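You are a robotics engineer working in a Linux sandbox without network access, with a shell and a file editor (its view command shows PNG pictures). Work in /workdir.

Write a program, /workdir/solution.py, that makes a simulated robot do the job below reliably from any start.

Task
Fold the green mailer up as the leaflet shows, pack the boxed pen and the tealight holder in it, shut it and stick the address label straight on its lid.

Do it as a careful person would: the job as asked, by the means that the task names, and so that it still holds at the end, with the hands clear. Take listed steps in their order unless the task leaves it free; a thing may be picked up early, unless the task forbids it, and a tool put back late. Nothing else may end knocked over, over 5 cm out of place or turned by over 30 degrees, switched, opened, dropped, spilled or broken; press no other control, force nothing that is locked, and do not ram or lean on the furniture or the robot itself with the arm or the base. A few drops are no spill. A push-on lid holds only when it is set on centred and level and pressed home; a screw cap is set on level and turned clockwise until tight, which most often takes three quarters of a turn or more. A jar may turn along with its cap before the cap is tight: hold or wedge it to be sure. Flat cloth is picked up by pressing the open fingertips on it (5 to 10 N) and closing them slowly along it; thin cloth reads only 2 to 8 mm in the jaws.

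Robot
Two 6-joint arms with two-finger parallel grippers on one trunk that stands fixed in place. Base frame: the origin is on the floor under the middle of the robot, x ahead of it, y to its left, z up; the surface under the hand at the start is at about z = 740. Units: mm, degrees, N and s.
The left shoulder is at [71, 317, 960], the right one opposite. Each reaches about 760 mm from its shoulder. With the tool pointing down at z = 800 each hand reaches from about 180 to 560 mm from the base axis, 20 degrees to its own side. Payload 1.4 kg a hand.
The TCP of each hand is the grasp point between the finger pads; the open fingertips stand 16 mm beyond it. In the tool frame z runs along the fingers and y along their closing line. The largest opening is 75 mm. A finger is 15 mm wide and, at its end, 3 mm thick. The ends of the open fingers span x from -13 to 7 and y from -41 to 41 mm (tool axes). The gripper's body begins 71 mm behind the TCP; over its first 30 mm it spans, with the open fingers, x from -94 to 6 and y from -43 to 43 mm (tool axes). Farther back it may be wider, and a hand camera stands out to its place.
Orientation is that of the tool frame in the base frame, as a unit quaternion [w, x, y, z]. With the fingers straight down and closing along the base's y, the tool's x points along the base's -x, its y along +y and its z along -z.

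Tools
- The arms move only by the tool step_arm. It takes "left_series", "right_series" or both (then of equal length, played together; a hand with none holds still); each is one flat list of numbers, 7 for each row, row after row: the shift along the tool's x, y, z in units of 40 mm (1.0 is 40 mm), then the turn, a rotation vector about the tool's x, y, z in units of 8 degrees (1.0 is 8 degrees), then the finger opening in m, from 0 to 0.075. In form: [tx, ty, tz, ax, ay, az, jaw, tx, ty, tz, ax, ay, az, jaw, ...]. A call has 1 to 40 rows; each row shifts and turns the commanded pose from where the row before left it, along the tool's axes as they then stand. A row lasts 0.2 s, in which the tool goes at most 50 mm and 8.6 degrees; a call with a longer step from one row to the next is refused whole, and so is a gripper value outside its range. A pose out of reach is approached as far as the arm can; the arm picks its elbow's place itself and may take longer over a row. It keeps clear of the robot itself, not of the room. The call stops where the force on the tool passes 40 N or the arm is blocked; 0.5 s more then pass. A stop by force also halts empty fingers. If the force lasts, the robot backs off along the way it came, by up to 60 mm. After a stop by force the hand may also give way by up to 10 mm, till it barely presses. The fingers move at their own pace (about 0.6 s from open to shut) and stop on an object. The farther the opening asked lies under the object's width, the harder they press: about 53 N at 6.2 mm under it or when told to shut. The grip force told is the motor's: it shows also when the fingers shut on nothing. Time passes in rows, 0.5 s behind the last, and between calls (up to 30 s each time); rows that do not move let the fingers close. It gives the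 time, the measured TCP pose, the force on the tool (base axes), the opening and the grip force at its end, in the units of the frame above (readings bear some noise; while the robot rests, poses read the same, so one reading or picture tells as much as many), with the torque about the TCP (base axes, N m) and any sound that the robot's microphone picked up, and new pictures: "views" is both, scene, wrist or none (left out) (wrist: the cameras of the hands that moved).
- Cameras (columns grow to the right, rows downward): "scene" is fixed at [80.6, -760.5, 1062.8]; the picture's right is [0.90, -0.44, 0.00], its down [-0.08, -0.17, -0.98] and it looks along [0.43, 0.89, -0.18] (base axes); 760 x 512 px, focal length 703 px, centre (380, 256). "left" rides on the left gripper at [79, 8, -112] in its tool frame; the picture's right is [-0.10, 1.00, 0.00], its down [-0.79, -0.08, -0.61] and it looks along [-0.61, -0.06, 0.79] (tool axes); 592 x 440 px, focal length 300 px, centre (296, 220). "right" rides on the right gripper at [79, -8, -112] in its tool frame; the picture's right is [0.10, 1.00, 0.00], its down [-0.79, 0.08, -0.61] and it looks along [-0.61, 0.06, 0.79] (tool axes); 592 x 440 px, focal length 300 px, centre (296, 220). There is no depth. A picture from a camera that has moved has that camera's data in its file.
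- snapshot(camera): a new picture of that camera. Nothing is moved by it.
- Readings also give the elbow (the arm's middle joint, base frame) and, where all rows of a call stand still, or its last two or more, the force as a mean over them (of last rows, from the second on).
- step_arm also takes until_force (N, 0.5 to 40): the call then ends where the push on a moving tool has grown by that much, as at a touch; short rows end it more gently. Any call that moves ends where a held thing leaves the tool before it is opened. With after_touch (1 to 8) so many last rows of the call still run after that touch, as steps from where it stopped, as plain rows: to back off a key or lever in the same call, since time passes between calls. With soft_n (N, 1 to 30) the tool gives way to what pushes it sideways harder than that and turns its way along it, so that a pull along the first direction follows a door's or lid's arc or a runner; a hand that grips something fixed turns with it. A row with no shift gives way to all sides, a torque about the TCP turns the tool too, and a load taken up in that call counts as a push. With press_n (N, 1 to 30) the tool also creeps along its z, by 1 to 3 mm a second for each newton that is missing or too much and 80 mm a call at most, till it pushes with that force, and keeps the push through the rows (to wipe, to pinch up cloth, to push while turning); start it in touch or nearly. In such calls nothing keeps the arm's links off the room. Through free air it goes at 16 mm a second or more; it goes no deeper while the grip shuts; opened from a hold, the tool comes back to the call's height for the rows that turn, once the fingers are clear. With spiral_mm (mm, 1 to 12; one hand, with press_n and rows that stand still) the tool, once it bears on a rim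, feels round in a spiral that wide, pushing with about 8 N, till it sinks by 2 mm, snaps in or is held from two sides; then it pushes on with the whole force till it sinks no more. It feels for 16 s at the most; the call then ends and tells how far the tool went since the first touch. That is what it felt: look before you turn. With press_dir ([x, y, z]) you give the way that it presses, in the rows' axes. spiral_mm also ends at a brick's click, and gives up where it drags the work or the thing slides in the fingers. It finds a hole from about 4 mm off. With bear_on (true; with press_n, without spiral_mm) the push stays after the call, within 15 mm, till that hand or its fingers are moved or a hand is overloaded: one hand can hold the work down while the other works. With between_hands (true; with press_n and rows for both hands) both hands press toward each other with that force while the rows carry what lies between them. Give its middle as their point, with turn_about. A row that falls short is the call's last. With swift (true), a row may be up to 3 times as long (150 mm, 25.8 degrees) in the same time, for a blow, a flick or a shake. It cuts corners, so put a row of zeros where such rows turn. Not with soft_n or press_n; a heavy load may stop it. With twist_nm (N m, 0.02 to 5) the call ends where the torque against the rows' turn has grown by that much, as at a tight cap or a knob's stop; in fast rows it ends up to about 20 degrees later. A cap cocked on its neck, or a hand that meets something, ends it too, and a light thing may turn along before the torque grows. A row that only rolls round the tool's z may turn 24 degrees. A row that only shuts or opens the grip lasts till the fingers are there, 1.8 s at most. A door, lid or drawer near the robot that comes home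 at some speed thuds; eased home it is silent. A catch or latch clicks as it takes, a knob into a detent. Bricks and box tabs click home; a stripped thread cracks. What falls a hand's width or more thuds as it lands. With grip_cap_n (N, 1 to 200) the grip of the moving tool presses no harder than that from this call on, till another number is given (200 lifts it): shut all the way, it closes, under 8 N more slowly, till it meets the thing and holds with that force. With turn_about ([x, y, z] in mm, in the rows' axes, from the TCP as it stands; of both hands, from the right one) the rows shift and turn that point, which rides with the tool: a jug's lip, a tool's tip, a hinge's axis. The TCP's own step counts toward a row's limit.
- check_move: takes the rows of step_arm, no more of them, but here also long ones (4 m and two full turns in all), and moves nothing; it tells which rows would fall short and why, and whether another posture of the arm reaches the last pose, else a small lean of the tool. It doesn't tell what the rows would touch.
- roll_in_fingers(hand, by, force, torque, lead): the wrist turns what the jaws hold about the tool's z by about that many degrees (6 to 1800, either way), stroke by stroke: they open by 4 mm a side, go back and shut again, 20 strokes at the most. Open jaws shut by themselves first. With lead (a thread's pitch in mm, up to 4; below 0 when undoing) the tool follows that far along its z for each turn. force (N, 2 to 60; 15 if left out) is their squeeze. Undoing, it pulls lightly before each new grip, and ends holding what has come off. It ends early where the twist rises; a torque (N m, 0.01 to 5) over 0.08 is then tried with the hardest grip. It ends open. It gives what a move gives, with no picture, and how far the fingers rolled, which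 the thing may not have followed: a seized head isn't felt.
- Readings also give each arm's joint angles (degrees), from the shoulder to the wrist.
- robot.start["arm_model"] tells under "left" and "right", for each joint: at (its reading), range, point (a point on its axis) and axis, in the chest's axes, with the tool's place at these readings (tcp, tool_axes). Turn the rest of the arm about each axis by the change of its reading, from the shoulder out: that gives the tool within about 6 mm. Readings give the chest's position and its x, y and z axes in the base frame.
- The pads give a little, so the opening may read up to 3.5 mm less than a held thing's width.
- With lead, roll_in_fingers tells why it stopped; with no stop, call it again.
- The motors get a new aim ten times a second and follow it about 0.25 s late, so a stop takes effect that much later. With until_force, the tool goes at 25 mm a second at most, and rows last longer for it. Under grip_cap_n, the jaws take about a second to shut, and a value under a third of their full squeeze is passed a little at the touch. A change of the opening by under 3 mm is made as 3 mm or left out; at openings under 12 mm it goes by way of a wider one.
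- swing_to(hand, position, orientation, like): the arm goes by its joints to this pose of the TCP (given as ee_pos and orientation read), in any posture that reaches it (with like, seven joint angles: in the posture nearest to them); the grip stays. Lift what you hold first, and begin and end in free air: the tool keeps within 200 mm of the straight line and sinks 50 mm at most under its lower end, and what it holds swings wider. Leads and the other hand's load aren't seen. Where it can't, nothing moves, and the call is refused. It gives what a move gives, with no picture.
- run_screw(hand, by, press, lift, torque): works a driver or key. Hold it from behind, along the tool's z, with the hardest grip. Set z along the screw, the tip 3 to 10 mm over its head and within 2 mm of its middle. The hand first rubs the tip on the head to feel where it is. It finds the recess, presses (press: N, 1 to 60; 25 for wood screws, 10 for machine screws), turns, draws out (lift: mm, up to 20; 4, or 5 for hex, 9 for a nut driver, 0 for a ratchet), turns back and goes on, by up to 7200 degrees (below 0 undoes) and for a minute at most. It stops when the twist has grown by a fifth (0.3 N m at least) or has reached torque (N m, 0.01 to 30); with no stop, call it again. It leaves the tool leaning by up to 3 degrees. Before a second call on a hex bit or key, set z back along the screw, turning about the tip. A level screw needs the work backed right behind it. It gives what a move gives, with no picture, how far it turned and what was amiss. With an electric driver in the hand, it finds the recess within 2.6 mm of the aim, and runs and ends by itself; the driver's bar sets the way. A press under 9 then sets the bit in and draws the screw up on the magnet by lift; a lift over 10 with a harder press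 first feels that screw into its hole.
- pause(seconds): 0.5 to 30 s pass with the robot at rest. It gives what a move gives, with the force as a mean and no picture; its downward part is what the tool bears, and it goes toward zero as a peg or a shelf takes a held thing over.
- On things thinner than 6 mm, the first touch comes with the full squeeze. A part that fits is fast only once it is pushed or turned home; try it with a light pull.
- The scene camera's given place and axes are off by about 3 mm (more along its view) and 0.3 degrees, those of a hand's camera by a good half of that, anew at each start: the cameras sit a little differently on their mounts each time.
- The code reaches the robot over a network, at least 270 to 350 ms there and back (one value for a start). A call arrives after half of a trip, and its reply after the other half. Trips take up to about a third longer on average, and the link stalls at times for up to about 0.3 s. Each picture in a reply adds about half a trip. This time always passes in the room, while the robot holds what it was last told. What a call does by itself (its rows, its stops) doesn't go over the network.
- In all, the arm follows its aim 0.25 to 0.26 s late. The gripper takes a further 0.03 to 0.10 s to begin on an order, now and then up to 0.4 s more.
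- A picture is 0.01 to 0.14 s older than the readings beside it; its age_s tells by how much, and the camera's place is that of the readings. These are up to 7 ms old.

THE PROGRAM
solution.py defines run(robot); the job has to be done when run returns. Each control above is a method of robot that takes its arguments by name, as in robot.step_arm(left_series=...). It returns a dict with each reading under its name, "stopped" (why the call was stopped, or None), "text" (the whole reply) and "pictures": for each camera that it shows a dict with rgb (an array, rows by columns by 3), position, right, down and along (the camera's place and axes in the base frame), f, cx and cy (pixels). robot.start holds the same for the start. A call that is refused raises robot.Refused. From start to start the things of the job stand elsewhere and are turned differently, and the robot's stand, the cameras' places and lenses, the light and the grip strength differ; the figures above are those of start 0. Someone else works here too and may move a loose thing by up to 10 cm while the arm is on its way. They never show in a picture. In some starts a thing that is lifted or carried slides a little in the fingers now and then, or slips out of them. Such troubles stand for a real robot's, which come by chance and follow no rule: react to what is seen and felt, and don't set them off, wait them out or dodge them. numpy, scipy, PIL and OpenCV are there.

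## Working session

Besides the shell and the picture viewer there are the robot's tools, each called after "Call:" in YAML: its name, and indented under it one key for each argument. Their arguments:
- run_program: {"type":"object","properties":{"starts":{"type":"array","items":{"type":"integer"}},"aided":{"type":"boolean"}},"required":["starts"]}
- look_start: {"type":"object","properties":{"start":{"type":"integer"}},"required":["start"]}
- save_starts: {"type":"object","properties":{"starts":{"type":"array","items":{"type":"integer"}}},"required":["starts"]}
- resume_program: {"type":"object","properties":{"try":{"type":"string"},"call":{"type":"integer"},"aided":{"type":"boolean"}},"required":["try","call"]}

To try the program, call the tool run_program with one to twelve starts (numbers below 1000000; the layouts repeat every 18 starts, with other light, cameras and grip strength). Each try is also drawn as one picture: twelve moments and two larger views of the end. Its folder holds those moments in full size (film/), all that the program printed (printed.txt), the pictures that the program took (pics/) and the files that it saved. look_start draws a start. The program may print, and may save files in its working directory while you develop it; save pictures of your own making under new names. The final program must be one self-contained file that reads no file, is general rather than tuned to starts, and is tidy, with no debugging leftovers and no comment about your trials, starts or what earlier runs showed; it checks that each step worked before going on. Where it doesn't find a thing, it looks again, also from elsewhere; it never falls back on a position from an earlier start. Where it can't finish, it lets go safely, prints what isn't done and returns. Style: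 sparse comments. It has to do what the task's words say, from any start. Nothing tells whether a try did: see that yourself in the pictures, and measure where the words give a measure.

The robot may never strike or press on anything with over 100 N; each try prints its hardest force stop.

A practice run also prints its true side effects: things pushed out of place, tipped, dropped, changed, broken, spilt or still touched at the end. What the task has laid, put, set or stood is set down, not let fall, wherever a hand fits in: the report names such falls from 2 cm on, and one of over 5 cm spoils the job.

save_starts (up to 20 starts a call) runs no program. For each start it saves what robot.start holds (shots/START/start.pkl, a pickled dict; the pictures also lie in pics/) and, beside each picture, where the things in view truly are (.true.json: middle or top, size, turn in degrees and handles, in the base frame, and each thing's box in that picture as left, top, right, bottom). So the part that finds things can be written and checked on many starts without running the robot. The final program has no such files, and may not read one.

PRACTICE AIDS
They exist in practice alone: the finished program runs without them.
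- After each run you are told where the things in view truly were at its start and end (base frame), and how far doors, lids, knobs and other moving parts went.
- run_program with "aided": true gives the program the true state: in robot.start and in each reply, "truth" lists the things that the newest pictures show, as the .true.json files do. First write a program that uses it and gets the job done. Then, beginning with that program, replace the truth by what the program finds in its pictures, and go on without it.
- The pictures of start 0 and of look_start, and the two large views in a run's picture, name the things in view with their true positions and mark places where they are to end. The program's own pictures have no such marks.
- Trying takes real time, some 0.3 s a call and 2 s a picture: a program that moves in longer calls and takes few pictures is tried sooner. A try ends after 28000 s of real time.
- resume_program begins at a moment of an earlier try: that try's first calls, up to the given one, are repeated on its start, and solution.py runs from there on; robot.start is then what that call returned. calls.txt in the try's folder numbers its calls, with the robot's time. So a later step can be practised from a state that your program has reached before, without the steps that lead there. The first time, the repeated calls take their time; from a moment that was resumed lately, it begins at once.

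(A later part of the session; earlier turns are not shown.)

```bash
cd /workdir && grep "together\|tuck_in\|take_label\|grasp\|  !\|plan" runs/101_start8/trace.txt | cut -c1-170; ls runs/101_start8/pics | grep right.png | tail -5; grep -c . runs/101_start8/calls.txt
```

```text
   plan second_side:1867 right 10.4 413,67,-82 way 0
  ! 125 the right forearm leant on something, up to 4 N
  ! 141 heard: click, click
   plan plan:1481 left 5.8 414,47,-88 way 1
   plan plan:1481 left 2.2 413,49,-87 way 0
   plan plan:1481 right 4.9 394,6,-85 way 1
199 tuck_in:2156 L e 1,-3,0 F 1,2,7 g7 dM 1,-2,3 lid=46
   see tuck_in:2157 0.4s err [1.6 0.7 0.3] R>1,-10,0
201 tuck_in:2160 R e 0,1,-1 F -5,8,2 g75 dM -1,0,0 
202 together:2153 R e 0,-5,-11 F -1,1,6 g74 L e 0,-6,-6 F -1,0,3 g7 dM -1,0,0 lid=52 tuck=38
203 together:2153 R e 4,2,-13 F -3,-1,4 g75 L e 2,-12,-7 F -1,6,3 g7 dM -1,-1,1 tuck=97
204 together:2153 R e 7,8,-1 F 4,-12,-1 g53 L e 3,-12,-6 F 1,5,3 g7 dM 0,-2,2 tuck=130
205 together:2153 R e 2,-4,1 F -1,1,2 g41 L e 0,-5,-3 F 0,-2,5 g7 dM 1,-1,2 lid=50 tuck=115
206 together:2153 R e 2,0,-1 F -3,3,3 g39 L e 0,-2,-4 F 1,3,1 g7 dM 3,1,3 lid=64 tuck=119
207 tuck_in:2165 L e 0,1,1 F 3,1,-4 g28 dM 5,2,2 Lw=116 tuck=115
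208 tuck_in:2168 R e 0,-2,-5 F 0,1,4 g39 dM 5,2,2 Lw=103 lid=74
209 tuck_in:2170 R e 1,6,-6 F 2,-3,2 g70 dM 1,1,1 lid=77 tuck=99
210 tuck_in:2170 R e 3,5,-3 F 0,0,16 g75 dM -2,0,0 lid=91 tuck=88
211 tuck_in:2171 R e 1,1,-1 F 0,0,-1 g75 dM -2,0,0 
   see tuck_in:2172 0.6s err [ 2.3  0.1 -0.4]
220 take_label:2277 R e -2,1,1 F 1,1,-1 g36 dM -3,0,0  lab(377,-251,75 y-15 t0)
221 take_label:2283 R e -1,-1,1 F 2,2,1 g36 dM -3,0,0  lab(377,-251,75 y-15 t0)
225 take_label:2285 R e 16,-1,-1 F 4,-6,2 g36 dM -3,0,0  lab(377,-251,75 y-15 t0)
226 take_label:2291 R e -1,0,0 F 1,-1,-1 g0 dM -3,0,0  lab(376,-251,75 y-15 t0)
227 take_label:2277 R e -2,-1,-1 F 0,0,0 g36 dM -3,0,0  lab(376,-251,75 y-15 t0)
228 take_label:2283 R e -1,-1,0 F 0,-1,1 g36 dM -3,0,0  lab(376,-251,75 y-15 t0)
232 take_label:2285 R e 2,1,1 F 6,0,-1 g36 dM -3,0,0  lab(376,-251,75 y-15 t0)
233 take_label:2291 R e -2,-1,1 F 0,0,0 g0 dM -3,0,0  lab(379,-251,155 y-38 t64)
   grasp [ 22.1 -38.1  97.5] [ 24.4 -32.9 104. ] [97.5 62.   9. ]
   grasp [ 24.4 -32.9 104. ] [ 25.  -32.9 104.5] [97.5 62.   9. ]
251_right.png
253_right.png
259_right.png
260_right.png
266_right.png
261
```

Call:
run_program:
  starts: [113,116,118,121,125,109,110,111,112,114,115,117]
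  aided: true

```text
start 113: the program ran to its end; ended at 1069 s after 349 calls; force stops 1, the hardest at 40 N; side effects: none; picture: runs/102_start113/film.png
truly, at the start (base frame, mm): green mailer middle [394.0, 44.0, 741.0], turned -21.0 degrees; boxed pen middle [404.0, 397.0, 758.0], turned -145.0 degrees; green mailer inside top [396.0, 47.0, 743.0], turned -21.0 degrees; tealight holder middle [339.0, 462.0, 759.0], turned -147.0 degrees; address label middle [385.0, -324.0, 815.0], turned -63.0 degrees; green mailer left lid wing middle [356.0, 258.0, 741.0], turned to 0.0 degrees (shut 90.0, open 0.0); green mailer left back ear middle [315.0, 174.0, 741.0], turned to 0.0 degrees (shut 90.0, open 0.0); label feeder middle [421.0, -306.0, 777.0], turned -63.0 degrees; green mailer left wall top middle [235.0, 106.0, 741.0], turned to -0.0 degrees (shut 90.0, open 0.0); green mailer left inner wall middle [200.0, 119.0, 741.0], turned to 0.0 degrees (shut 90.0, open 0.0); green mailer left outer wall middle [270.0, 92.0, 741.0], turned to -0.0 degrees (shut 90.0, open 0.0); green mailer lid middle [461.0, 216.0, 741.0], turned to -0.0 degrees (shut 90.0, open 0.0); order board middle [377.0, 439.0, 744.0], turned -147.0 degrees; green mailer back wall middle [428.0, 131.0, 741.0], turned to -0.0 degrees (shut 90.0, open 0.0); green mailer tuck flap middle [493.0, 299.0, 741.0], turned to -0.0 degrees (shut 90.0, open 0.0); green mailer left front ear middle [248.0, 2.0, 741.0], turned to -0.0 degrees (shut 90.0, open 0.0)
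truly, at the end (base frame, mm): green mailer middle [464.0, 127.0, 741.0], turned -75.0 degrees; boxed pen middle [404.0, 397.0, 758.0], turned -145.0 degrees; green mailer inside top [468.0, 128.0, 743.0], turned -75.0 degrees; tealight holder middle [339.0, 462.0, 759.0], turned -147.0 degrees; address label middle [388.0, -324.0, 815.0], turned -66.0 degrees; label feeder middle [424.0, -308.0, 777.0], turned -66.0 degrees; green mailer left lid wing middle [494.0, 251.0, 868.0], turned to 0.1 degrees (shut 90.0, open 0.0); green mailer left wall top middle [440.0, 219.0, 811.0], turned to 82.3 degrees (shut 90.0, open 0.0); order board middle [377.0, 439.0, 744.0], turned -147.0 degrees; green mailer left front ear middle [409.0, 211.0, 775.0], turned to 89.5 degrees (shut 90.0, open 0.0); green mailer left outer wall middle [440.0, 222.0, 776.0], turned to 89.6 degrees (shut 90.0, open 0.0); green mailer left inner wall middle [441.0, 216.0, 777.0], turned to 97.0 degrees (shut 90.0, open 0.0); green mailer tuck flap middle [524.0, 142.0, 956.0], turned to 0.1 degrees (shut 90.0, open 0.0); green mailer front wall middle [407.0, 112.0, 776.0], turned to 89.8 degrees (shut 90.0, open 0.0); green mailer lid middle [522.0, 142.0, 868.0], turned to -1.1 degrees (shut 90.0, open 0.0); green mailer back wall middle [521.0, 142.0, 776.0], turned to 90.1 degrees (shut 90.0, open 0.0)
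truly, parts that move: green mailer left lid wing turns from 90 (shut) to 0 (open) degrees: 0 at the start, 0 to 0.1 on the way, 0.1 at the end; green mailer left back ear turns from 90 (shut) to 0 (open) degrees: 0 at the start, -38.4 to 168.2 on the way, 89.5 at the end; green mailer left wall top turns from 90 (shut) to 0 (open) degrees: -0 at the start, -0 to 99.4 on the way, 82.3 at the end; green mailer left inner wall turns from 90 (shut) to 0 (open) degrees: 0 at the start, 0 to 106.5 on the way, 97 at the end; green mailer left outer wall turns from 90 (shut) to 0 (open) degrees: -0 at the start, -0.1 to 90.4 on the way, 89.6 at the end; green mailer lid turns from 90 (shut) to 0 (open) degrees: -0 at the start, -1.4 to 1.4 on the way, -1.1 at the end; green mailer back wall turns from 90 (shut) to 0 (open) degrees: -0 at the start, -0.1 to 142.6 on the way, 90.1 at the end; green mailer tuck flap turns from 90 (shut) to 0 (open) degrees: -0 at the start, -0 to 0.2 on the way, 0.1 at the end
Trouble: stopped in row 2 (right hand): the force on the tool passed its limit 
Trouble: the tabs of the right wall did not click home
Trouble: the tabs of the right wall did not click home
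Trouble: the tabs of the right wall did not click home
ERROR in fold the second side wall @349 Failed() 
calls 25 93 122 160

start 116: the program ran to its end; ended at 815 s after 264 calls; force stops 0; side effects: none; picture: runs/102_start116/film.png
truly, at the start (base frame, mm): green mailer middle [336.0, 7.0, 741.0], turned -57.0 degrees; boxed pen middle [238.0, 454.0, 758.0], turned 40.0 degrees; green mailer inside top [340.0, 9.0, 743.0], turned -57.0 degrees; tealight holder middle [310.0, 395.0, 759.0], turned 38.0 degrees; address label middle [224.0, -367.0, 815.0], turned -96.0 degrees; green mailer front wall middle [259.0, -45.0, 741.0], turned to 0.0 degrees (shut 90.0, open 0.0); green mailer left front ear middle [193.0, 57.0, 741.0], turned to -0.0 degrees (shut 90.0, open 0.0); green mailer right front ear middle [326.0, -145.0, 741.0], turned to -0.0 degrees (shut 90.0, open 0.0); green mailer left outer wall middle [263.0, 118.0, 741.0], turned to -0.0 degrees (shut 90.0, open 0.0); green mailer right outer wall middle [410.0, -104.0, 741.0], turned to -0.0 degrees (shut 90.0, open 0.0); green mailer back wall middle [415.0, 58.0, 741.0], turned to -0.0 degrees (shut 90.0, open 0.0); green mailer left wall top middle [243.0, 149.0, 741.0], turned to 0.0 degrees (shut 90.0, open 0.0); green mailer left back ear middle [347.0, 159.0, 741.0], turned to 0.0 degrees (shut 90.0, open 0.0); green mailer right wall top middle [430.0, -136.0, 741.0], turned to 0.0 degrees (shut 90.0, open 0.0); green mailer left inner wall middle [222.0, 181.0, 741.0], turned to 0.0 degrees (shut 90.0, open 0.0); green mailer right back ear middle [480.0, -44.0, 741.0], turned to 0.0 degrees (shut 90.0, open 0.0)
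truly, at the end (base frame, mm): green mailer middle [418.0, 41.0, 741.0], turned -81.0 degrees; address label middle [423.0, 21.0, 810.0], turned -77.0 degrees; label feeder middle [263.0, -371.0, 777.0], turned -96.0 degrees; order board middle [269.0, 414.0, 744.0], turned 38.0 degrees; green mailer left wall top middle [402.0, 135.0, 811.0], turned to 80.9 degrees (shut 90.0, open 0.0); green mailer left outer wall middle [402.0, 138.0, 776.0], turned to 89.7 degrees (shut 90.0, open 0.0); green mailer left inner wall middle [403.0, 131.0, 778.0], turned to 98.5 degrees (shut 90.0, open 0.0); green mailer left lid wing middle [406.0, 121.0, 783.0], turned to 103.1 degrees (shut 90.0, open 0.0); green mailer right wall top middle [433.0, -53.0, 811.0], turned to 81.6 degrees (shut 90.0, open 0.0); green mailer right front ear middle [401.0, -58.0, 775.0], turned to 89.5 degrees (shut 90.0, open 0.0); green mailer lid middle [418.0, 41.0, 808.0], turned to 91.2 degrees (shut 90.0, open 0.0); green mailer front wall middle [359.0, 31.0, 776.0], turned to 89.3 degrees (shut 90.0, open 0.0); green mailer tuck flap middle [362.0, 32.0, 775.0], turned to 88.4 degrees (shut 90.0, open 0.0); green mailer right outer wall middle [434.0, -56.0, 776.0], turned to 89.7 degrees (shut 90.0, open 0.0); green mailer right inner wall middle [433.0, -49.0, 778.0], turned to 97.7 degrees (shut 90.0, open 0.0); green mailer back wall middle [475.0, 51.0, 776.0], turned to 91.1 degrees (shut 90.0, open 0.0)
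truly, parts that move: green mailer front wall turns from 90 (shut) to 0 (open) degrees: 0 at the start, -0.1 to 154.6 on the way, 89.3 at the end; green mailer left front ear turns from 90 (shut) to 0 (open) degrees: -0 at the start, -46 to 171.9 on the way, 89.5 at the end; green mailer right front ear turns from 90 (shut) to 0 (open) degrees: -0 at the start, -46.4 to 172 on the way, 89.5 at the end; green mailer left outer wall turns from 90 (shut) to 0 (open) degrees: -0 at the start, -0.9 to 90.4 on the way, 89.7 at the end; green mailer right outer wall turns from 90 (shut) to 0 (open) degrees: -0 at the start, -0 to 90.4 on the way, 89.7 at the end; green mailer back wall turns from 90 (shut) to 0 (open) degrees: -0 at the start, -0 to 142.7 on the way, 91.1 at the end; green mailer left wall top turns from 90 (shut) to 0 (open) degrees: 0 at the start, 0 to 98.5 on the way, 80.9 at the end; green mailer left back ear turns from 90 (shut) to 0 (open) degrees: 0 at the start, -36.4 to 165.5 on the way, 89.5 at the end
calls 24 54 85 123 154 173 188 231 263 264

start 118: the program ran to its end; ended at 883 s after 289 calls; force stops 0; side effects: none; picture: runs/102_start118/film.png
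truly, at the start (base frame, mm): green mailer middle [293.0, -54.0, 741.0], turned -74.0 degrees; boxed pen middle [465.0, 404.0, 758.0], turned -6.0 degrees; green mailer inside top [296.0, -53.0, 743.0], turned -74.0 degrees; tealight holder middle [472.0, 312.0, 759.0], turned -8.0 degrees; address label middle [244.0, -358.0, 815.0], turned -105.0 degrees; green mailer left wall top middle [245.0, 110.0, 741.0], turned to 0.0 degrees (shut 90.0, open 0.0); green mailer right outer wall middle [329.0, -182.0, 741.0], turned to -0.0 degrees (shut 90.0, open 0.0); green mailer left back ear middle [348.0, 88.0, 741.0], turned to 0.0 degrees (shut 90.0, open 0.0); green mailer left inner wall middle [235.0, 146.0, 741.0], turned to 0.0 degrees (shut 90.0, open 0.0); green mailer left outer wall middle [256.0, 74.0, 741.0], turned to -0.0 degrees (shut 90.0, open 0.0); green mailer back wall middle [383.0, -28.0, 741.0], turned to -0.0 degrees (shut 90.0, open 0.0); green mailer right back ear middle [415.0, -145.0, 741.0], turned to 0.0 degrees (shut 90.0, open 0.0); green mailer right wall top middle [340.0, -218.0, 741.0], turned to 0.0 degrees (shut 90.0, open 0.0); green mailer front wall middle [203.0, -80.0, 741.0], turned to 0.0 degrees (shut 90.0, open 0.0); green mailer right front ear middle [237.0, -196.0, 741.0], turned to -0.0 degrees (shut 90.0, open 0.0); green mailer left lid wing middle [440.0, 105.0, 741.0], turned to 0.0 degrees (shut 90.0, open 0.0)
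truly, at the end (base frame, mm): green mailer middle [422.0, 27.0, 741.0], turned -82.0 degrees; address label middle [428.0, 9.0, 810.0], turned -79.0 degrees; label feeder middle [283.0, -368.0, 777.0], turned -106.0 degrees; order board middle [458.0, 355.0, 744.0], turned -8.0 degrees; green mailer left wall top middle [409.0, 121.0, 811.0], turned to 81.5 degrees (shut 90.0, open 0.0); green mailer left outer wall middle [409.0, 124.0, 776.0], turned to 89.7 degrees (shut 90.0, open 0.0); green mailer left inner wall middle [410.0, 117.0, 778.0], turned to 97.8 degrees (shut 90.0, open 0.0); green mailer left lid wing middle [412.0, 107.0, 783.0], turned to 103.0 degrees (shut 90.0, open 0.0); green mailer right wall top middle [435.0, -67.0, 811.0], turned to 80.6 degrees (shut 90.0, open 0.0); green mailer right outer wall middle [436.0, -71.0, 776.0], turned to 89.7 degrees (shut 90.0, open 0.0); green mailer right inner wall middle [435.0, -64.0, 778.0], turned to 98.7 degrees (shut 90.0, open 0.0); green mailer lid middle [422.0, 27.0, 808.0], turned to 91.2 degrees (shut 90.0, open 0.0); green mailer front wall middle [363.0, 19.0, 776.0], turned to 89.3 degrees (shut 90.0, open 0.0); green mailer tuck flap middle [366.0, 19.0, 775.0], turned to 88.4 degrees (shut 90.0, open 0.0); green mailer back wall middle [480.0, 35.0, 776.0], turned to 91.1 degrees (shut 90.0, open 0.0)
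truly, parts that move: green mailer left wall top turns from 90 (shut) to 0 (open) degrees: 0 at the start, 0 to 92.7 on the way, 81.5 at the end; green mailer right outer wall turns from 90 (shut) to 0 (open) degrees: -0 at the start, -0 to 90.4 on the way, 89.7 at the end; green mailer left back ear turns from 90 (shut) to 0 (open) degrees: 0 at the start, -34.4 to 171.3 on the way, 89.5 at the end; green mailer left inner wall turns from 90 (shut) to 0 (open) degrees: 0 at the start, 0 to 110.7 on the way, 97.8 at the end; green mailer left outer wall turns from 90 (shut) to 0 (open) degrees: -0 at the start, -0.9 to 90.4 on the way, 89.7 at the end; green mailer back wall turns from 90 (shut) to 0 (open) degrees: -0 at the start, -0 to 142.1 on the way, 91.1 at the end; green mailer right back ear turns from 90 (shut) to 0 (open) degrees: 0 at the start, -1.4 to 168.5 on the way, 89.5 at the end; green mailer right wall top turns from 90 (shut) to 0 (open) degrees: 0 at the start, -0.1 to 98.2 on the way, 80.6 at the end
Trouble: a move fell short
calls 25 67 101 139 171 192 208 251 288 289

start 121: the program ran to its end; ended at 894 s after 286 calls; force stops 0; side effects: none; picture: runs/102_start121/film.png
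truly, at the start (base frame, mm): green mailer middle [320.0, -145.0, 741.0], turned -64.0 degrees; boxed pen middle [499.0, 196.0, 758.0], turned -114.0 degrees; green mailer inside top [324.0, -144.0, 743.0], turned -64.0 degrees; tealight holder middle [409.0, 217.0, 759.0], turned -116.0 degrees; address label middle [266.0, -524.0, 815.0], turned -70.0 degrees; green mailer left inner wall middle [229.0, 42.0, 741.0], turned to 0.0 degrees (shut 90.0, open 0.0); green mailer left wall top middle [245.0, 8.0, 741.0], turned to 0.0 degrees (shut 90.0, open 0.0); green mailer left outer wall middle [262.0, -26.0, 741.0], turned to -0.0 degrees (shut 90.0, open 0.0); green mailer left back ear middle [350.0, 4.0, 741.0], turned to 0.0 degrees (shut 90.0, open 0.0); green mailer left front ear middle [184.0, -77.0, 741.0], turned to -0.0 degrees (shut 90.0, open 0.0); green mailer left lid wing middle [438.0, 37.0, 741.0], turned to 0.0 degrees (shut 90.0, open 0.0); green mailer right front ear middle [290.0, -295.0, 741.0], turned to -0.0 degrees (shut 90.0, open 0.0); green mailer back wall middle [404.0, -104.0, 741.0], turned to -0.0 degrees (shut 90.0, open 0.0); green mailer right outer wall middle [378.0, -265.0, 741.0], turned to -0.0 degrees (shut 90.0, open 0.0); green mailer front wall middle [236.0, -186.0, 741.0], turned to 0.0 degrees (shut 90.0, open 0.0); green mailer right wall top middle [395.0, -299.0, 741.0], turned to 0.0 degrees (shut 90.0, open 0.0)
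truly, at the end (base frame, mm): green mailer middle [372.0, -39.0, 741.0], turned -94.0 degrees; address label middle [371.0, -60.0, 810.0], turned -94.0 degrees; label feeder middle [304.0, -510.0, 777.0], turned -70.0 degrees; green mailer right wall top middle [364.0, -134.0, 811.0], turned to 80.9 degrees (shut 90.0, open 0.0); green mailer right front ear middle [331.0, -131.0, 775.0], turned to 89.5 degrees (shut 90.0, open 0.0); green mailer right outer wall middle [364.0, -137.0, 776.0], turned to 89.7 degrees (shut 90.0, open 0.0); order board middle [451.0, 248.0, 744.0], turned -129.0 degrees; green mailer right inner wall middle [365.0, -130.0, 778.0], turned to 98.4 degrees (shut 90.0, open 0.0); green mailer right lid wing middle [366.0, -125.0, 782.0], turned to 92.4 degrees (shut 90.0, open 0.0); green mailer left wall top middle [379.0, 56.0, 811.0], turned to 80.8 degrees (shut 90.0, open 0.0); green mailer lid middle [372.0, -39.0, 808.0], turned to 91.3 degrees (shut 90.0, open 0.0); green mailer left outer wall middle [379.0, 59.0, 776.0], turned to 89.7 degrees (shut 90.0, open 0.0); green mailer left inner wall middle [379.0, 52.0, 778.0], turned to 98.5 degrees (shut 90.0, open 0.0); green mailer front wall middle [312.0, -34.0, 776.0], turned to 89.3 degrees (shut 90.0, open 0.0); green mailer tuck flap middle [315.0, -35.0, 775.0], turned to 88.3 degrees (shut 90.0, open 0.0); green mailer left lid wing middle [379.0, 42.0, 783.0], turned to 103.1 degrees (shut 90.0, open 0.0)
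truly, parts that move: green mailer left inner wall turns from 90 (shut) to 0 (open) degrees: 0 at the start, 0 to 111.1 on the way, 98.5 at the end; green mailer left wall top turns from 90 (shut) to 0 (open) degrees: 0 at the start, 0 to 94.5 on the way, 80.8 at the end; green mailer left outer wall turns from 90 (shut) to 0 (open) degrees: -0 at the start, -0.8 to 90.4 on the way, 89.7 at the end; green mailer left back ear turns from 90 (shut) to 0 (open) degrees: 0 at the start, -34.4 to 172 on the way, 89.5 at the end; green mailer left front ear turns from 90 (shut) to 0 (open) degrees: -0 at the start, -48 to 170.9 on the way, 89.5 at the end; green mailer left lid wing turns from 90 (shut) to 0 (open) degrees: 0 at the start, 0 to 172 on the way, 103.1 at the end; green mailer right front ear turns from 90 (shut) to 0 (open) degrees: -0 at the start, -48.4 to 172 on the way, 89.5 at the end; green mailer back wall turns from 90 (shut) to 0 (open) degrees: -0 at the start, -0 to 142 on the way, 91 at the end
calls 26 64 98 136 169 196 211 248 285 286

start 125: the program ran to its end; ended at 791 s after 256 calls; force stops 0; side effects: none; picture: runs/102_start125/film.png
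truly, at the start (base frame, mm): green mailer middle [444.0, 45.0, 741.0], turned -103.0 degrees; boxed pen middle [514.0, 362.0, 758.0], turned -179.0 degrees; green mailer inside top [448.0, 44.0, 743.0], turned -103.0 degrees; tealight holder middle [495.0, 452.0, 759.0], turned 179.0 degrees; address label middle [409.0, -340.0, 815.0], turned -97.0 degrees; green mailer left front ear middle [381.0, 184.0, 741.0], turned to -0.0 degrees (shut 90.0, open 0.0); label feeder middle [448.0, -345.0, 777.0], turned -97.0 degrees; green mailer left outer wall middle [474.0, 175.0, 741.0], turned to -0.0 degrees (shut 90.0, open 0.0); green mailer left wall top middle [482.0, 211.0, 741.0], turned to 0.0 degrees (shut 90.0, open 0.0); green mailer front wall middle [353.0, 66.0, 741.0], turned to 0.0 degrees (shut 90.0, open 0.0); green mailer left inner wall middle [491.0, 248.0, 741.0], turned to 0.0 degrees (shut 90.0, open 0.0); green mailer left back ear middle [561.0, 142.0, 741.0], turned to 0.0 degrees (shut 90.0, open 0.0); order board middle [515.0, 412.0, 744.0], turned 179.0 degrees; green mailer right front ear middle [327.0, -52.0, 741.0], turned to -0.0 degrees (shut 90.0, open 0.0); green mailer right inner wall middle [397.0, -158.0, 741.0], turned to 0.0 degrees (shut 90.0, open 0.0); green mailer back wall middle [535.0, 24.0, 741.0], turned to -0.0 degrees (shut 90.0, open 0.0)
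truly, at the end (base frame, mm): green mailer middle [421.0, 34.0, 741.0], turned -83.0 degrees; address label middle [423.0, 15.0, 810.0], turned -85.0 degrees; label feeder middle [448.0, -345.0, 777.0], turned -97.0 degrees; green mailer left wall top middle [410.0, 128.0, 811.0], turned to 79.9 degrees (shut 90.0, open 0.0); green mailer left outer wall middle [410.0, 132.0, 776.0], turned to 89.7 degrees (shut 90.0, open 0.0); green mailer left inner wall middle [411.0, 125.0, 778.0], turned to 99.4 degrees (shut 90.0, open 0.0); green mailer left lid wing middle [413.0, 114.0, 783.0], turned to 103.1 degrees (shut 90.0, open 0.0); order board middle [515.0, 412.0, 744.0], turned 179.0 degrees; green mailer right wall top middle [432.0, -61.0, 811.0], turned to 80.8 degrees (shut 90.0, open 0.0); green mailer right front ear middle [400.0, -65.0, 775.0], turned to 89.5 degrees (shut 90.0, open 0.0); green mailer right outer wall middle [433.0, -64.0, 776.0], turned to 89.7 degrees (shut 90.0, open 0.0); green mailer lid middle [422.0, 34.0, 808.0], turned to 91.2 degrees (shut 90.0, open 0.0); green mailer right inner wall middle [432.0, -57.0, 778.0], turned to 98.5 degrees (shut 90.0, open 0.0); green mailer front wall middle [362.0, 27.0, 776.0], turned to 89.3 degrees (shut 90.0, open 0.0); green mailer tuck flap middle [365.0, 27.0, 775.0], turned to 88.4 degrees (shut 90.0, open 0.0); green mailer back wall middle [479.0, 41.0, 776.0], turned to 91.1 degrees (shut 90.0, open 0.0)
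truly, parts that move: green mailer left front ear turns from 90 (shut) to 0 (open) degrees: -0 at the start, -48.5 to 172 on the way, 89.5 at the end; green mailer left outer wall turns from 90 (shut) to 0 (open) degrees: -0 at the start, -0.7 to 90.4 on the way, 89.7 at the end; green mailer left wall top turns from 90 (shut) to 0 (open) degrees: 0 at the start, 0 to 98.5 on the way, 79.9 at the end; green mailer front wall turns from 90 (shut) to 0 (open) degrees: 0 at the start, -0.1 to 155.3 on the way, 89.3 at the end; green mailer left inner wall turns from 90 (shut) to 0 (open) degrees: 0 at the start, 0 to 104.5 on the way, 99.4 at the end; green mailer left back ear turns from 90 (shut) to 0 (open) degrees: 0 at the start, -10.5 to 172 on the way, 89.5 at the end; green mailer right front ear turns from 90 (shut) to 0 (open) degrees: -0 at the start, -48.3 to 166 on the way, 89.5 at the end; green mailer right inner wall turns from 90 (shut) to 0 (open) degrees: 0 at the start, 0 to 110.3 on the way, 98.5 at the end
calls 26 54 85 116 148 173 184 221 255 256

start 109: the program ran to its end; ended at 798 s after 271 calls; force stops 0; side effects: none; picture: runs/102_start109/film.png
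truly, at the start (base frame, mm): green mailer middle [294.0, -56.0, 741.0], turned -93.0 degrees; boxed pen middle [269.0, 392.0, 758.0], turned 54.0 degrees; green mailer inside top [298.0, -57.0, 743.0], turned -93.0 degrees; tealight holder middle [353.0, 352.0, 759.0], turned 52.0 degrees; address label middle [275.0, -364.0, 815.0], turned -118.0 degrees; green mailer left inner wall middle [303.0, 151.0, 741.0], turned to 0.0 degrees (shut 90.0, open 0.0); green mailer front wall middle [201.0, -52.0, 741.0], turned to 0.0 degrees (shut 90.0, open 0.0); green mailer left wall top middle [301.0, 114.0, 741.0], turned to 0.0 degrees (shut 90.0, open 0.0); green mailer right outer wall middle [288.0, -189.0, 741.0], turned to -0.0 degrees (shut 90.0, open 0.0); green mailer right front ear middle [196.0, -173.0, 741.0], turned to -0.0 degrees (shut 90.0, open 0.0); green mailer back wall middle [387.0, -61.0, 741.0], turned to -0.0 degrees (shut 90.0, open 0.0); order board middle [309.0, 361.0, 744.0], turned 52.0 degrees; green mailer left outer wall middle [300.0, 76.0, 741.0], turned to -0.0 degrees (shut 90.0, open 0.0); green mailer right wall top middle [286.0, -227.0, 741.0], turned to 0.0 degrees (shut 90.0, open 0.0); green mailer right back ear middle [380.0, -182.0, 741.0], turned to 0.0 degrees (shut 90.0, open 0.0); green mailer left back ear middle [391.0, 61.0, 741.0], turned to 0.0 degrees (shut 90.0, open 0.0)
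truly, at the end (base frame, mm): green mailer middle [413.0, 17.0, 741.0], turned -85.0 degrees; address label middle [413.0, -4.0, 810.0], turned -83.0 degrees; label feeder middle [310.0, -383.0, 777.0], turned -118.0 degrees; order board middle [309.0, 361.0, 744.0], turned 52.0 degrees; green mailer left wall top middle [405.0, 112.0, 811.0], turned to 80.6 degrees (shut 90.0, open 0.0); green mailer left outer wall middle [405.0, 115.0, 776.0], turned to 89.7 degrees (shut 90.0, open 0.0); green mailer left inner wall middle [405.0, 108.0, 778.0], turned to 98.7 degrees (shut 90.0, open 0.0); green mailer left lid wing middle [408.0, 98.0, 783.0], turned to 103.1 degrees (shut 90.0, open 0.0); green mailer right wall top middle [420.0, -78.0, 811.0], turned to 89.8 degrees (shut 90.0, open 0.0); green mailer right front ear middle [388.0, -80.0, 775.0], turned to 89.5 degrees (shut 90.0, open 0.0); green mailer right outer wall middle [421.0, -81.0, 776.0], turned to 89.6 degrees (shut 90.0, open 0.0); green mailer right inner wall middle [420.0, -74.0, 777.0], turned to 89.6 degrees (shut 90.0, open 0.0); green mailer right lid wing middle [421.0, -69.0, 782.0], turned to 91.9 degrees (shut 90.0, open 0.0); green mailer lid middle [413.0, 17.0, 808.0], turned to 91.3 degrees (shut 90.0, open 0.0); green mailer front wall middle [354.0, 12.0, 776.0], turned to 89.4 degrees (shut 90.0, open 0.0); green mailer tuck flap middle [357.0, 13.0, 775.0], turned to 88.3 degrees (shut 90.0, open 0.0)
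truly, parts that move: green mailer left inner wall turns from 90 (shut) to 0 (open) degrees: 0 at the start, 0 to 110.5 on the way, 98.7 at the end; green mailer front wall turns from 90 (shut) to 0 (open) degrees: 0 at the start, 0 to 153.9 on the way, 89.4 at the end; green mailer left wall top turns from 90 (shut) to 0 (open) degrees: 0 at the start, 0 to 99.2 on the way, 80.6 at the end; green mailer right outer wall turns from 90 (shut) to 0 (open) degrees: -0 at the start, -0 to 90.4 on the way, 89.6 at the end; green mailer right front ear turns from 90 (shut) to 0 (open) degrees: -0 at the start, -43.8 to 172 on the way, 89.5 at the end; green mailer back wall turns from 90 (shut) to 0 (open) degrees: -0 at the start, -0 to 142.9 on the way, 91 at the end; green mailer left outer wall turns from 90 (shut) to 0 (open) degrees: -0 at the start, -0.3 to 90.4 on the way, 89.7 at the end; green mailer right wall top turns from 90 (shut) to 0 (open) degrees: 0 at the start, 0 to 99.4 on the way, 89.8 at the end
calls 25 54 84 121 158 184 200 238 270 271

start 110: the program ran to its end; ended at 883 s after 288 calls; force stops 0; side effects: none; picture: runs/102_start110/film.png
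truly, at the start (base frame, mm): green mailer middle [485.0, 122.0, 741.0], turned -62.0 degrees; boxed pen middle [605.0, 439.0, 758.0], turned -80.0 degrees; green mailer inside top [489.0, 124.0, 743.0], turned -62.0 degrees; tealight holder middle [518.0, 407.0, 759.0], turned -82.0 degrees; address label middle [456.0, -284.0, 815.0], turned -97.0 degrees; green mailer front wall middle [403.0, 77.0, 741.0], turned to 0.0 degrees (shut 90.0, open 0.0); green mailer right front ear middle [462.0, -29.0, 741.0], turned to -0.0 degrees (shut 90.0, open 0.0); green mailer left front ear middle [347.0, 185.0, 741.0], turned to -0.0 degrees (shut 90.0, open 0.0); green mailer left inner wall middle [387.0, 305.0, 741.0], turned to 0.0 degrees (shut 90.0, open 0.0); green mailer right outer wall middle [548.0, 5.0, 741.0], turned to -0.0 degrees (shut 90.0, open 0.0); green mailer right wall top middle [566.0, -29.0, 741.0], turned to 0.0 degrees (shut 90.0, open 0.0); green mailer left outer wall middle [422.0, 239.0, 741.0], turned to -0.0 degrees (shut 90.0, open 0.0); green mailer left wall top middle [404.0, 272.0, 741.0], turned to 0.0 degrees (shut 90.0, open 0.0); green mailer right inner wall middle [584.0, -62.0, 741.0], turned to 0.0 degrees (shut 90.0, open 0.0); label feeder middle [496.0, -289.0, 777.0], turned -97.0 degrees; green mailer back wall middle [568.0, 166.0, 741.0], turned to -0.0 degrees (shut 90.0, open 0.0)
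truly, at the end (base frame, mm): green mailer middle [416.0, 39.0, 741.0], turned -82.0 degrees; address label middle [416.0, 22.0, 810.0], turned -85.0 degrees; green mailer left wall top middle [403.0, 133.0, 811.0], turned to 81.8 degrees (shut 90.0, open 0.0); label feeder middle [496.0, -288.0, 777.0], turned -97.0 degrees; green mailer left outer wall middle [403.0, 137.0, 776.0], turned to 89.7 degrees (shut 90.0, open 0.0); green mailer left inner wall middle [404.0, 130.0, 777.0], turned to 97.5 degrees (shut 90.0, open 0.0); green mailer left lid wing middle [406.0, 120.0, 783.0], turned to 103.1 degrees (shut 90.0, open 0.0); order board middle [555.0, 432.0, 744.0], turned -82.0 degrees; green mailer right wall top middle [428.0, -55.0, 811.0], turned to 80.0 degrees (shut 90.0, open 0.0); green mailer right front ear middle [396.0, -60.0, 775.0], turned to 89.5 degrees (shut 90.0, open 0.0); green mailer lid middle [416.0, 39.0, 808.0], turned to 91.2 degrees (shut 90.0, open 0.0); green mailer front wall middle [357.0, 31.0, 776.0], turned to 89.3 degrees (shut 90.0, open 0.0); green mailer tuck flap middle [360.0, 32.0, 775.0], turned to 88.4 degrees (shut 90.0, open 0.0); green mailer right outer wall middle [429.0, -59.0, 776.0], turned to 89.7 degrees (shut 90.0, open 0.0); green mailer right inner wall middle [428.0, -52.0, 778.0], turned to 99.3 degrees (shut 90.0, open 0.0); green mailer back wall middle [474.0, 47.0, 776.0], turned to 91.1 degrees (shut 90.0, open 0.0)
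truly, parts that move: green mailer front wall turns from 90 (shut) to 0 (open) degrees: 0 at the start, 0 to 155.5 on the way, 89.3 at the end; green mailer right front ear turns from 90 (shut) to 0 (open) degrees: -0 at the start, -48.1 to 172 on the way, 89.5 at the end; green mailer left front ear turns from 90 (shut) to 0 (open) degrees: -0 at the start, -47.8 to 172 on the way, 89.5 at the end; green mailer left inner wall turns from 90 (shut) to 0 (open) degrees: 0 at the start, 0 to 110.5 on the way, 97.5 at the end; green mailer right outer wall turns from 90 (shut) to 0 (open) degrees: -0 at the start, -0 to 90.4 on the way, 89.7 at the end; green mailer right wall top turns from 90 (shut) to 0 (open) degrees: 0 at the start, 0 to 98.4 on the way, 80 at the end; green mailer left outer wall turns from 90 (shut) to 0 (open) degrees: -0 at the start, -0.8 to 90.4 on the way, 89.7 at the end; green mailer left wall top turns from 90 (shut) to 0 (open) degrees: 0 at the start, 0 to 99.5 on the way, 81.8 at the end
calls 26 80 111 150 181 205 218 255 287 288

start 111: the program ran to its end; ended at 913 s after 297 calls; force stops 0; side effects: none; picture: runs/102_start111/film.png
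truly, at the start (base frame, mm): green mailer middle [384.0, -3.0, 741.0], turned -75.0 degrees; boxed pen middle [456.0, 402.0, 758.0], turned -58.0 degrees; green mailer inside top [387.0, -2.0, 743.0], turned -75.0 degrees; tealight holder middle [388.0, 339.0, 759.0], turned -60.0 degrees; address label middle [360.0, -433.0, 815.0], turned -111.0 degrees; label feeder middle [397.0, -447.0, 777.0], turned -111.0 degrees; green mailer left wall top middle [339.0, 162.0, 741.0], turned to 0.0 degrees (shut 90.0, open 0.0); green mailer left outer wall middle [349.0, 126.0, 741.0], turned to -0.0 degrees (shut 90.0, open 0.0); green mailer left inner wall middle [330.0, 198.0, 741.0], turned to 0.0 degrees (shut 90.0, open 0.0); green mailer left back ear middle [441.0, 138.0, 741.0], turned to 0.0 degrees (shut 90.0, open 0.0); green mailer left front ear middle [263.0, 91.0, 741.0], turned to -0.0 degrees (shut 90.0, open 0.0); green mailer left lid wing middle [534.0, 154.0, 741.0], turned to 0.0 degrees (shut 90.0, open 0.0); green mailer back wall middle [474.0, 21.0, 741.0], turned to -0.0 degrees (shut 90.0, open 0.0); green mailer front wall middle [294.0, -27.0, 741.0], turned to 0.0 degrees (shut 90.0, open 0.0); order board middle [413.0, 376.0, 744.0], turned -60.0 degrees; green mailer lid middle [563.0, 45.0, 741.0], turned to -0.0 degrees (shut 90.0, open 0.0)
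truly, at the end (base frame, mm): green mailer middle [408.0, 6.0, 741.0], turned -88.0 degrees; address label middle [405.0, -15.0, 810.0], turned -89.0 degrees; label feeder middle [397.0, -447.0, 777.0], turned -112.0 degrees; order board middle [413.0, 376.0, 744.0], turned -60.0 degrees; green mailer left wall top middle [404.0, 101.0, 811.0], turned to 81.6 degrees (shut 90.0, open 0.0); green mailer right wall top middle [411.0, -89.0, 811.0], turned to 79.6 degrees (shut 90.0, open 0.0); green mailer left outer wall middle [404.0, 104.0, 776.0], turned to 89.7 degrees (shut 90.0, open 0.0); green mailer left inner wall middle [404.0, 97.0, 778.0], turned to 97.8 degrees (shut 90.0, open 0.0); green mailer right outer wall middle [411.0, -93.0, 776.0], turned to 89.7 degrees (shut 90.0, open 0.0); green mailer left lid wing middle [406.0, 87.0, 783.0], turned to 103.1 degrees (shut 90.0, open 0.0); green mailer right inner wall middle [411.0, -85.0, 778.0], turned to 99.7 degrees (shut 90.0, open 0.0); green mailer lid middle [408.0, 6.0, 808.0], turned to 91.3 degrees (shut 90.0, open 0.0); green mailer front wall middle [348.0, 4.0, 776.0], turned to 89.3 degrees (shut 90.0, open 0.0); green mailer tuck flap middle [351.0, 4.0, 775.0], turned to 88.3 degrees (shut 90.0, open 0.0); green mailer back wall middle [466.0, 8.0, 776.0], turned to 91.0 degrees (shut 90.0, open 0.0)
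truly, parts that move: green mailer left wall top turns from 90 (shut) to 0 (open) degrees: 0 at the start, 0 to 98.8 on the way, 81.6 at the end; green mailer left outer wall turns from 90 (shut) to 0 (open) degrees: -0 at the start, -0 to 90.4 on the way, 89.7 at the end; green mailer left inner wall turns from 90 (shut) to 0 (open) degrees: 0 at the start, 0 to 106.8 on the way, 97.8 at the end; green mailer left back ear turns from 90 (shut) to 0 (open) degrees: 0 at the start, -35 to 172 on the way, 89.5 at the end; green mailer left front ear turns from 90 (shut) to 0 (open) degrees: -0 at the start, -42.1 to 172 on the way, 89.5 at the end; green mailer left lid wing turns from 90 (shut) to 0 (open) degrees: 0 at the start, -27.4 to 172 on the way, 103.1 at the end; green mailer back wall turns from 90 (shut) to 0 (open) degrees: -0 at the start, -0 to 142.8 on the way, 91 at the end; green mailer front wall turns from 90 (shut) to 0 (open) degrees: 0 at the start, 0 to 153.4 on the way, 89.3 at the end
calls 27 84 115 153 184 211 224 262 296 297

start 112: the program ran to its end; ended at 851 s after 276 calls; force stops 0; side effects: none; picture: runs/102_start112/film.png
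truly, at the start (base frame, mm): green mailer middle [321.0, 66.0, 741.0], turned -67.0 degrees; boxed pen middle [326.0, 496.0, 758.0], turned -36.0 degrees; green mailer inside top [325.0, 67.0, 743.0], turned -67.0 degrees; tealight holder middle [287.0, 413.0, 759.0], turned -38.0 degrees; address label middle [301.0, -356.0, 815.0], turned -84.0 degrees; green mailer front wall middle [235.0, 30.0, 741.0], turned to 0.0 degrees (shut 90.0, open 0.0); green mailer right front ear middle [283.0, -82.0, 741.0], turned to -0.0 degrees (shut 90.0, open 0.0); green mailer right outer wall middle [373.0, -57.0, 741.0], turned to -0.0 degrees (shut 90.0, open 0.0); green mailer right wall top middle [387.0, -92.0, 741.0], turned to 0.0 degrees (shut 90.0, open 0.0); green mailer left back ear middle [360.0, 213.0, 741.0], turned to 0.0 degrees (shut 90.0, open 0.0); green mailer right inner wall middle [402.0, -126.0, 741.0], turned to 0.0 degrees (shut 90.0, open 0.0); green mailer back wall middle [408.0, 102.0, 741.0], turned to -0.0 degrees (shut 90.0, open 0.0); green mailer left front ear middle [190.0, 142.0, 741.0], turned to -0.0 degrees (shut 90.0, open 0.0); green mailer right back ear middle [453.0, -11.0, 741.0], turned to 0.0 degrees (shut 90.0, open 0.0); green mailer left inner wall middle [241.0, 258.0, 741.0], turned to 0.0 degrees (shut 90.0, open 0.0); green mailer left wall top middle [255.0, 223.0, 741.0], turned to 0.0 degrees (shut 90.0, open 0.0)
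truly, at the end (base frame, mm): green mailer middle [417.0, 41.0, 741.0], turned -83.0 degrees; address label middle [419.0, 21.0, 810.0], turned -86.0 degrees; label feeder middle [341.0, -352.0, 777.0], turned -84.0 degrees; order board middle [296.0, 457.0, 744.0], turned -38.0 degrees; green mailer left wall top middle [406.0, 135.0, 811.0], turned to 80.5 degrees (shut 90.0, open 0.0); green mailer left outer wall middle [406.0, 138.0, 776.0], turned to 89.7 degrees (shut 90.0, open 0.0); green mailer left inner wall middle [406.0, 131.0, 778.0], turned to 98.9 degrees (shut 90.0, open 0.0); green mailer left lid wing middle [409.0, 121.0, 783.0], turned to 103.1 degrees (shut 90.0, open 0.0); green mailer right wall top middle [428.0, -54.0, 811.0], turned to 80.8 degrees (shut 90.0, open 0.0); green mailer right front ear middle [395.0, -58.0, 775.0], turned to 89.5 degrees (shut 90.0, open 0.0); green mailer lid middle [417.0, 41.0, 808.0], turned to 91.2 degrees (shut 90.0, open 0.0); green mailer right outer wall middle [428.0, -57.0, 776.0], turned to 89.7 degrees (shut 90.0, open 0.0); green mailer front wall middle [358.0, 34.0, 776.0], turned to 89.3 degrees (shut 90.0, open 0.0); green mailer tuck flap middle [361.0, 34.0, 775.0], turned to 88.4 degrees (shut 90.0, open 0.0); green mailer right inner wall middle [428.0, -50.0, 778.0], turned to 98.5 degrees (shut 90.0, open 0.0); green mailer back wall middle [475.0, 47.0, 776.0], turned to 91.1 degrees (shut 90.0, open 0.0)
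truly, parts that move: green mailer front wall turns from 90 (shut) to 0 (open) degrees: 0 at the start, 0 to 155.2 on the way, 89.3 at the end; green mailer right front ear turns from 90 (shut) to 0 (open) degrees: -0 at the start, -48.1 to 169.7 on the way, 89.5 at the end; green mailer right outer wall turns from 90 (shut) to 0 (open) degrees: -0 at the start, -1 to 90.4 on the way, 89.7 at the end; green mailer right wall top turns from 90 (shut) to 0 (open) degrees: 0 at the start, 0 to 94.8 on the way, 80.8 at the end; green mailer left back ear turns from 90 (shut) to 0 (open) degrees: 0 at the start, -35.5 to 172 on the way, 89.5 at the end; green mailer right inner wall turns from 90 (shut) to 0 (open) degrees: 0 at the start, -0.1 to 109.3 on the way, 98.5 at the end; green mailer back wall turns from 90 (shut) to 0 (open) degrees: -0 at the start, -0 to 142.5 on the way, 91.1 at the end; green mailer left front ear turns from 90 (shut) to 0 (open) degrees: -0 at the start, -47.8 to 172 on the way, 89.5 at the end
Trouble: the tealight holder is not in the box
calls 25 47 75 113 145 171 199 238 275 276

start 114: the program ran to its end; ended at 827 s after 263 calls; force stops 0; side effects: none; picture: runs/102_start114/film.png
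truly, at the start (base frame, mm): green mailer middle [393.0, -124.0, 741.0], turned -71.0 degrees; boxed pen middle [396.0, 350.0, 758.0], turned 18.0 degrees; green mailer inside top [397.0, -123.0, 743.0], turned -71.0 degrees; tealight holder middle [439.0, 269.0, 759.0], turned 16.0 degrees; address label middle [424.0, -467.0, 815.0], turned -68.0 degrees; green mailer front wall middle [305.0, -154.0, 741.0], turned to 0.0 degrees (shut 90.0, open 0.0); green mailer left front ear middle [267.0, -38.0, 741.0], turned to -0.0 degrees (shut 90.0, open 0.0); green mailer right front ear middle [345.0, -268.0, 741.0], turned to -0.0 degrees (shut 90.0, open 0.0); green mailer left inner wall middle [327.0, 73.0, 741.0], turned to 0.0 degrees (shut 90.0, open 0.0); green mailer left wall top middle [339.0, 38.0, 741.0], turned to 0.0 degrees (shut 90.0, open 0.0); green mailer left outer wall middle [351.0, 2.0, 741.0], turned to -0.0 degrees (shut 90.0, open 0.0); green mailer right outer wall middle [436.0, -250.0, 741.0], turned to -0.0 degrees (shut 90.0, open 0.0); green mailer back wall middle [482.0, -94.0, 741.0], turned to -0.0 degrees (shut 90.0, open 0.0); green mailer right wall top middle [448.0, -286.0, 741.0], turned to 0.0 degrees (shut 90.0, open 0.0); green mailer left back ear middle [442.0, 20.0, 741.0], turned to 0.0 degrees (shut 90.0, open 0.0); green mailer right back ear middle [519.0, -209.0, 741.0], turned to 0.0 degrees (shut 90.0, open 0.0)
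truly, at the end (base frame, mm): green mailer middle [403.0, 1.0, 741.0], turned -91.0 degrees; address label middle [399.0, -18.0, 810.0], turned -92.0 degrees; order board middle [409.0, 302.0, 744.0], turned 16.0 degrees; label feeder middle [460.0, -453.0, 777.0], turned -68.0 degrees; green mailer left wall top middle [405.0, 96.0, 811.0], turned to 80.5 degrees (shut 90.0, open 0.0); green mailer right wall top middle [402.0, -94.0, 811.0], turned to 80.1 degrees (shut 90.0, open 0.0); green mailer left outer wall middle [405.0, 100.0, 776.0], turned to 89.7 degrees (shut 90.0, open 0.0); green mailer right front ear middle [369.0, -93.0, 775.0], turned to 89.5 degrees (shut 90.0, open 0.0); green mailer left inner wall middle [405.0, 93.0, 778.0], turned to 98.8 degrees (shut 90.0, open 0.0); green mailer right outer wall middle [402.0, -97.0, 776.0], turned to 89.7 degrees (shut 90.0, open 0.0); green mailer left lid wing middle [406.0, 82.0, 783.0], turned to 103.1 degrees (shut 90.0, open 0.0); green mailer right inner wall middle [402.0, -90.0, 778.0], turned to 99.2 degrees (shut 90.0, open 0.0); green mailer lid middle [404.0, 1.0, 808.0], turned to 91.2 degrees (shut 90.0, open 0.0); green mailer front wall middle [344.0, 2.0, 776.0], turned to 89.3 degrees (shut 90.0, open 0.0); green mailer tuck flap middle [347.0, 2.0, 775.0], turned to 88.4 degrees (shut 90.0, open 0.0); green mailer back wall middle [462.0, 1.0, 776.0], turned to 91.1 degrees (shut 90.0, open 0.0)
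truly, parts that move: green mailer front wall turns from 90 (shut) to 0 (open) degrees: 0 at the start, 0 to 153.2 on the way, 89.3 at the end; green mailer left front ear turns from 90 (shut) to 0 (open) degrees: -0 at the start, -41.8 to 172 on the way, 89.5 at the end; green mailer right front ear turns from 90 (shut) to 0 (open) degrees: -0 at the start, -42.2 to 172 on the way, 89.5 at the end; green mailer left inner wall turns from 90 (shut) to 0 (open) degrees: 0 at the start, 0 to 111 on the way, 98.8 at the end; green mailer left wall top turns from 90 (shut) to 0 (open) degrees: 0 at the start, 0 to 99.3 on the way, 80.5 at the end; green mailer left outer wall turns from 90 (shut) to 0 (open) degrees: -0 at the start, -0.4 to 90.4 on the way, 89.7 at the end; green mailer right outer wall turns from 90 (shut) to 0 (open) degrees: -0 at the start, -0 to 90.4 on the way, 89.7 at the end; green mailer back wall turns from 90 (shut) to 0 (open) degrees: -0 at the start, -0 to 142.3 on the way, 91.1 at the end
calls 27 56 87 124 155 179 192 229 262 263

start 115: the program ran to its end; ended at 835 s after 271 calls; force stops 0; side effects: none; picture: runs/102_start115/film.png
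truly, at the start (base frame, mm): green mailer middle [405.0, -99.0, 741.0], turned -61.0 degrees; boxed pen middle [473.0, 287.0, 758.0], turned 134.0 degrees; green mailer inside top [408.0, -97.0, 743.0], turned -61.0 degrees; tealight holder middle [526.0, 363.0, 759.0], turned 132.0 degrees; address label middle [321.0, -441.0, 815.0], turned -96.0 degrees; green mailer front wall middle [323.0, -145.0, 741.0], turned to 0.0 degrees (shut 90.0, open 0.0); green mailer left front ear middle [265.0, -38.0, 741.0], turned to -0.0 degrees (shut 90.0, open 0.0); green mailer left inner wall middle [304.0, 83.0, 741.0], turned to 0.0 degrees (shut 90.0, open 0.0); green mailer left wall top middle [322.0, 50.0, 741.0], turned to 0.0 degrees (shut 90.0, open 0.0); green mailer left back ear middle [426.0, 52.0, 741.0], turned to 0.0 degrees (shut 90.0, open 0.0); green mailer left outer wall middle [340.0, 17.0, 741.0], turned to -0.0 degrees (shut 90.0, open 0.0); green mailer right front ear middle [383.0, -250.0, 741.0], turned to -0.0 degrees (shut 90.0, open 0.0); green mailer left lid wing middle [512.0, 90.0, 741.0], turned to 0.0 degrees (shut 90.0, open 0.0); green mailer right outer wall middle [470.0, -215.0, 741.0], turned to -0.0 degrees (shut 90.0, open 0.0); green mailer back wall middle [487.0, -54.0, 741.0], turned to -0.0 degrees (shut 90.0, open 0.0); order board middle [510.0, 321.0, 744.0], turned 132.0 degrees
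truly, at the end (base frame, mm): green mailer middle [392.0, -5.0, 741.0], turned -89.0 degrees; address label middle [393.0, -26.0, 810.0], turned -87.0 degrees; label feeder middle [361.0, -445.0, 777.0], turned -96.0 degrees; green mailer right wall top middle [394.0, -100.0, 811.0], turned to 81.1 degrees (shut 90.0, open 0.0); order board middle [510.0, 321.0, 744.0], turned 132.0 degrees; green mailer right front ear middle [361.0, -101.0, 775.0], turned to 89.5 degrees (shut 90.0, open 0.0); green mailer left wall top middle [390.0, 90.0, 811.0], turned to 80.9 degrees (shut 90.0, open 0.0); green mailer right outer wall middle [394.0, -104.0, 776.0], turned to 89.7 degrees (shut 90.0, open 0.0); green mailer right inner wall middle [394.0, -96.0, 778.0], turned to 98.3 degrees (shut 90.0, open 0.0); green mailer left outer wall middle [390.0, 93.0, 776.0], turned to 89.7 degrees (shut 90.0, open 0.0); green mailer left inner wall middle [390.0, 86.0, 778.0], turned to 98.4 degrees (shut 90.0, open 0.0); green mailer left lid wing middle [391.0, 76.0, 783.0], turned to 103.1 degrees (shut 90.0, open 0.0); green mailer lid middle [392.0, -5.0, 808.0], turned to 91.2 degrees (shut 90.0, open 0.0); green mailer front wall middle [332.0, -6.0, 776.0], turned to 89.2 degrees (shut 90.0, open 0.0); green mailer tuck flap middle [335.0, -6.0, 775.0], turned to 88.4 degrees (shut 90.0, open 0.0); green mailer back wall middle [450.0, -4.0, 776.0], turned to 91.1 degrees (shut 90.0, open 0.0)
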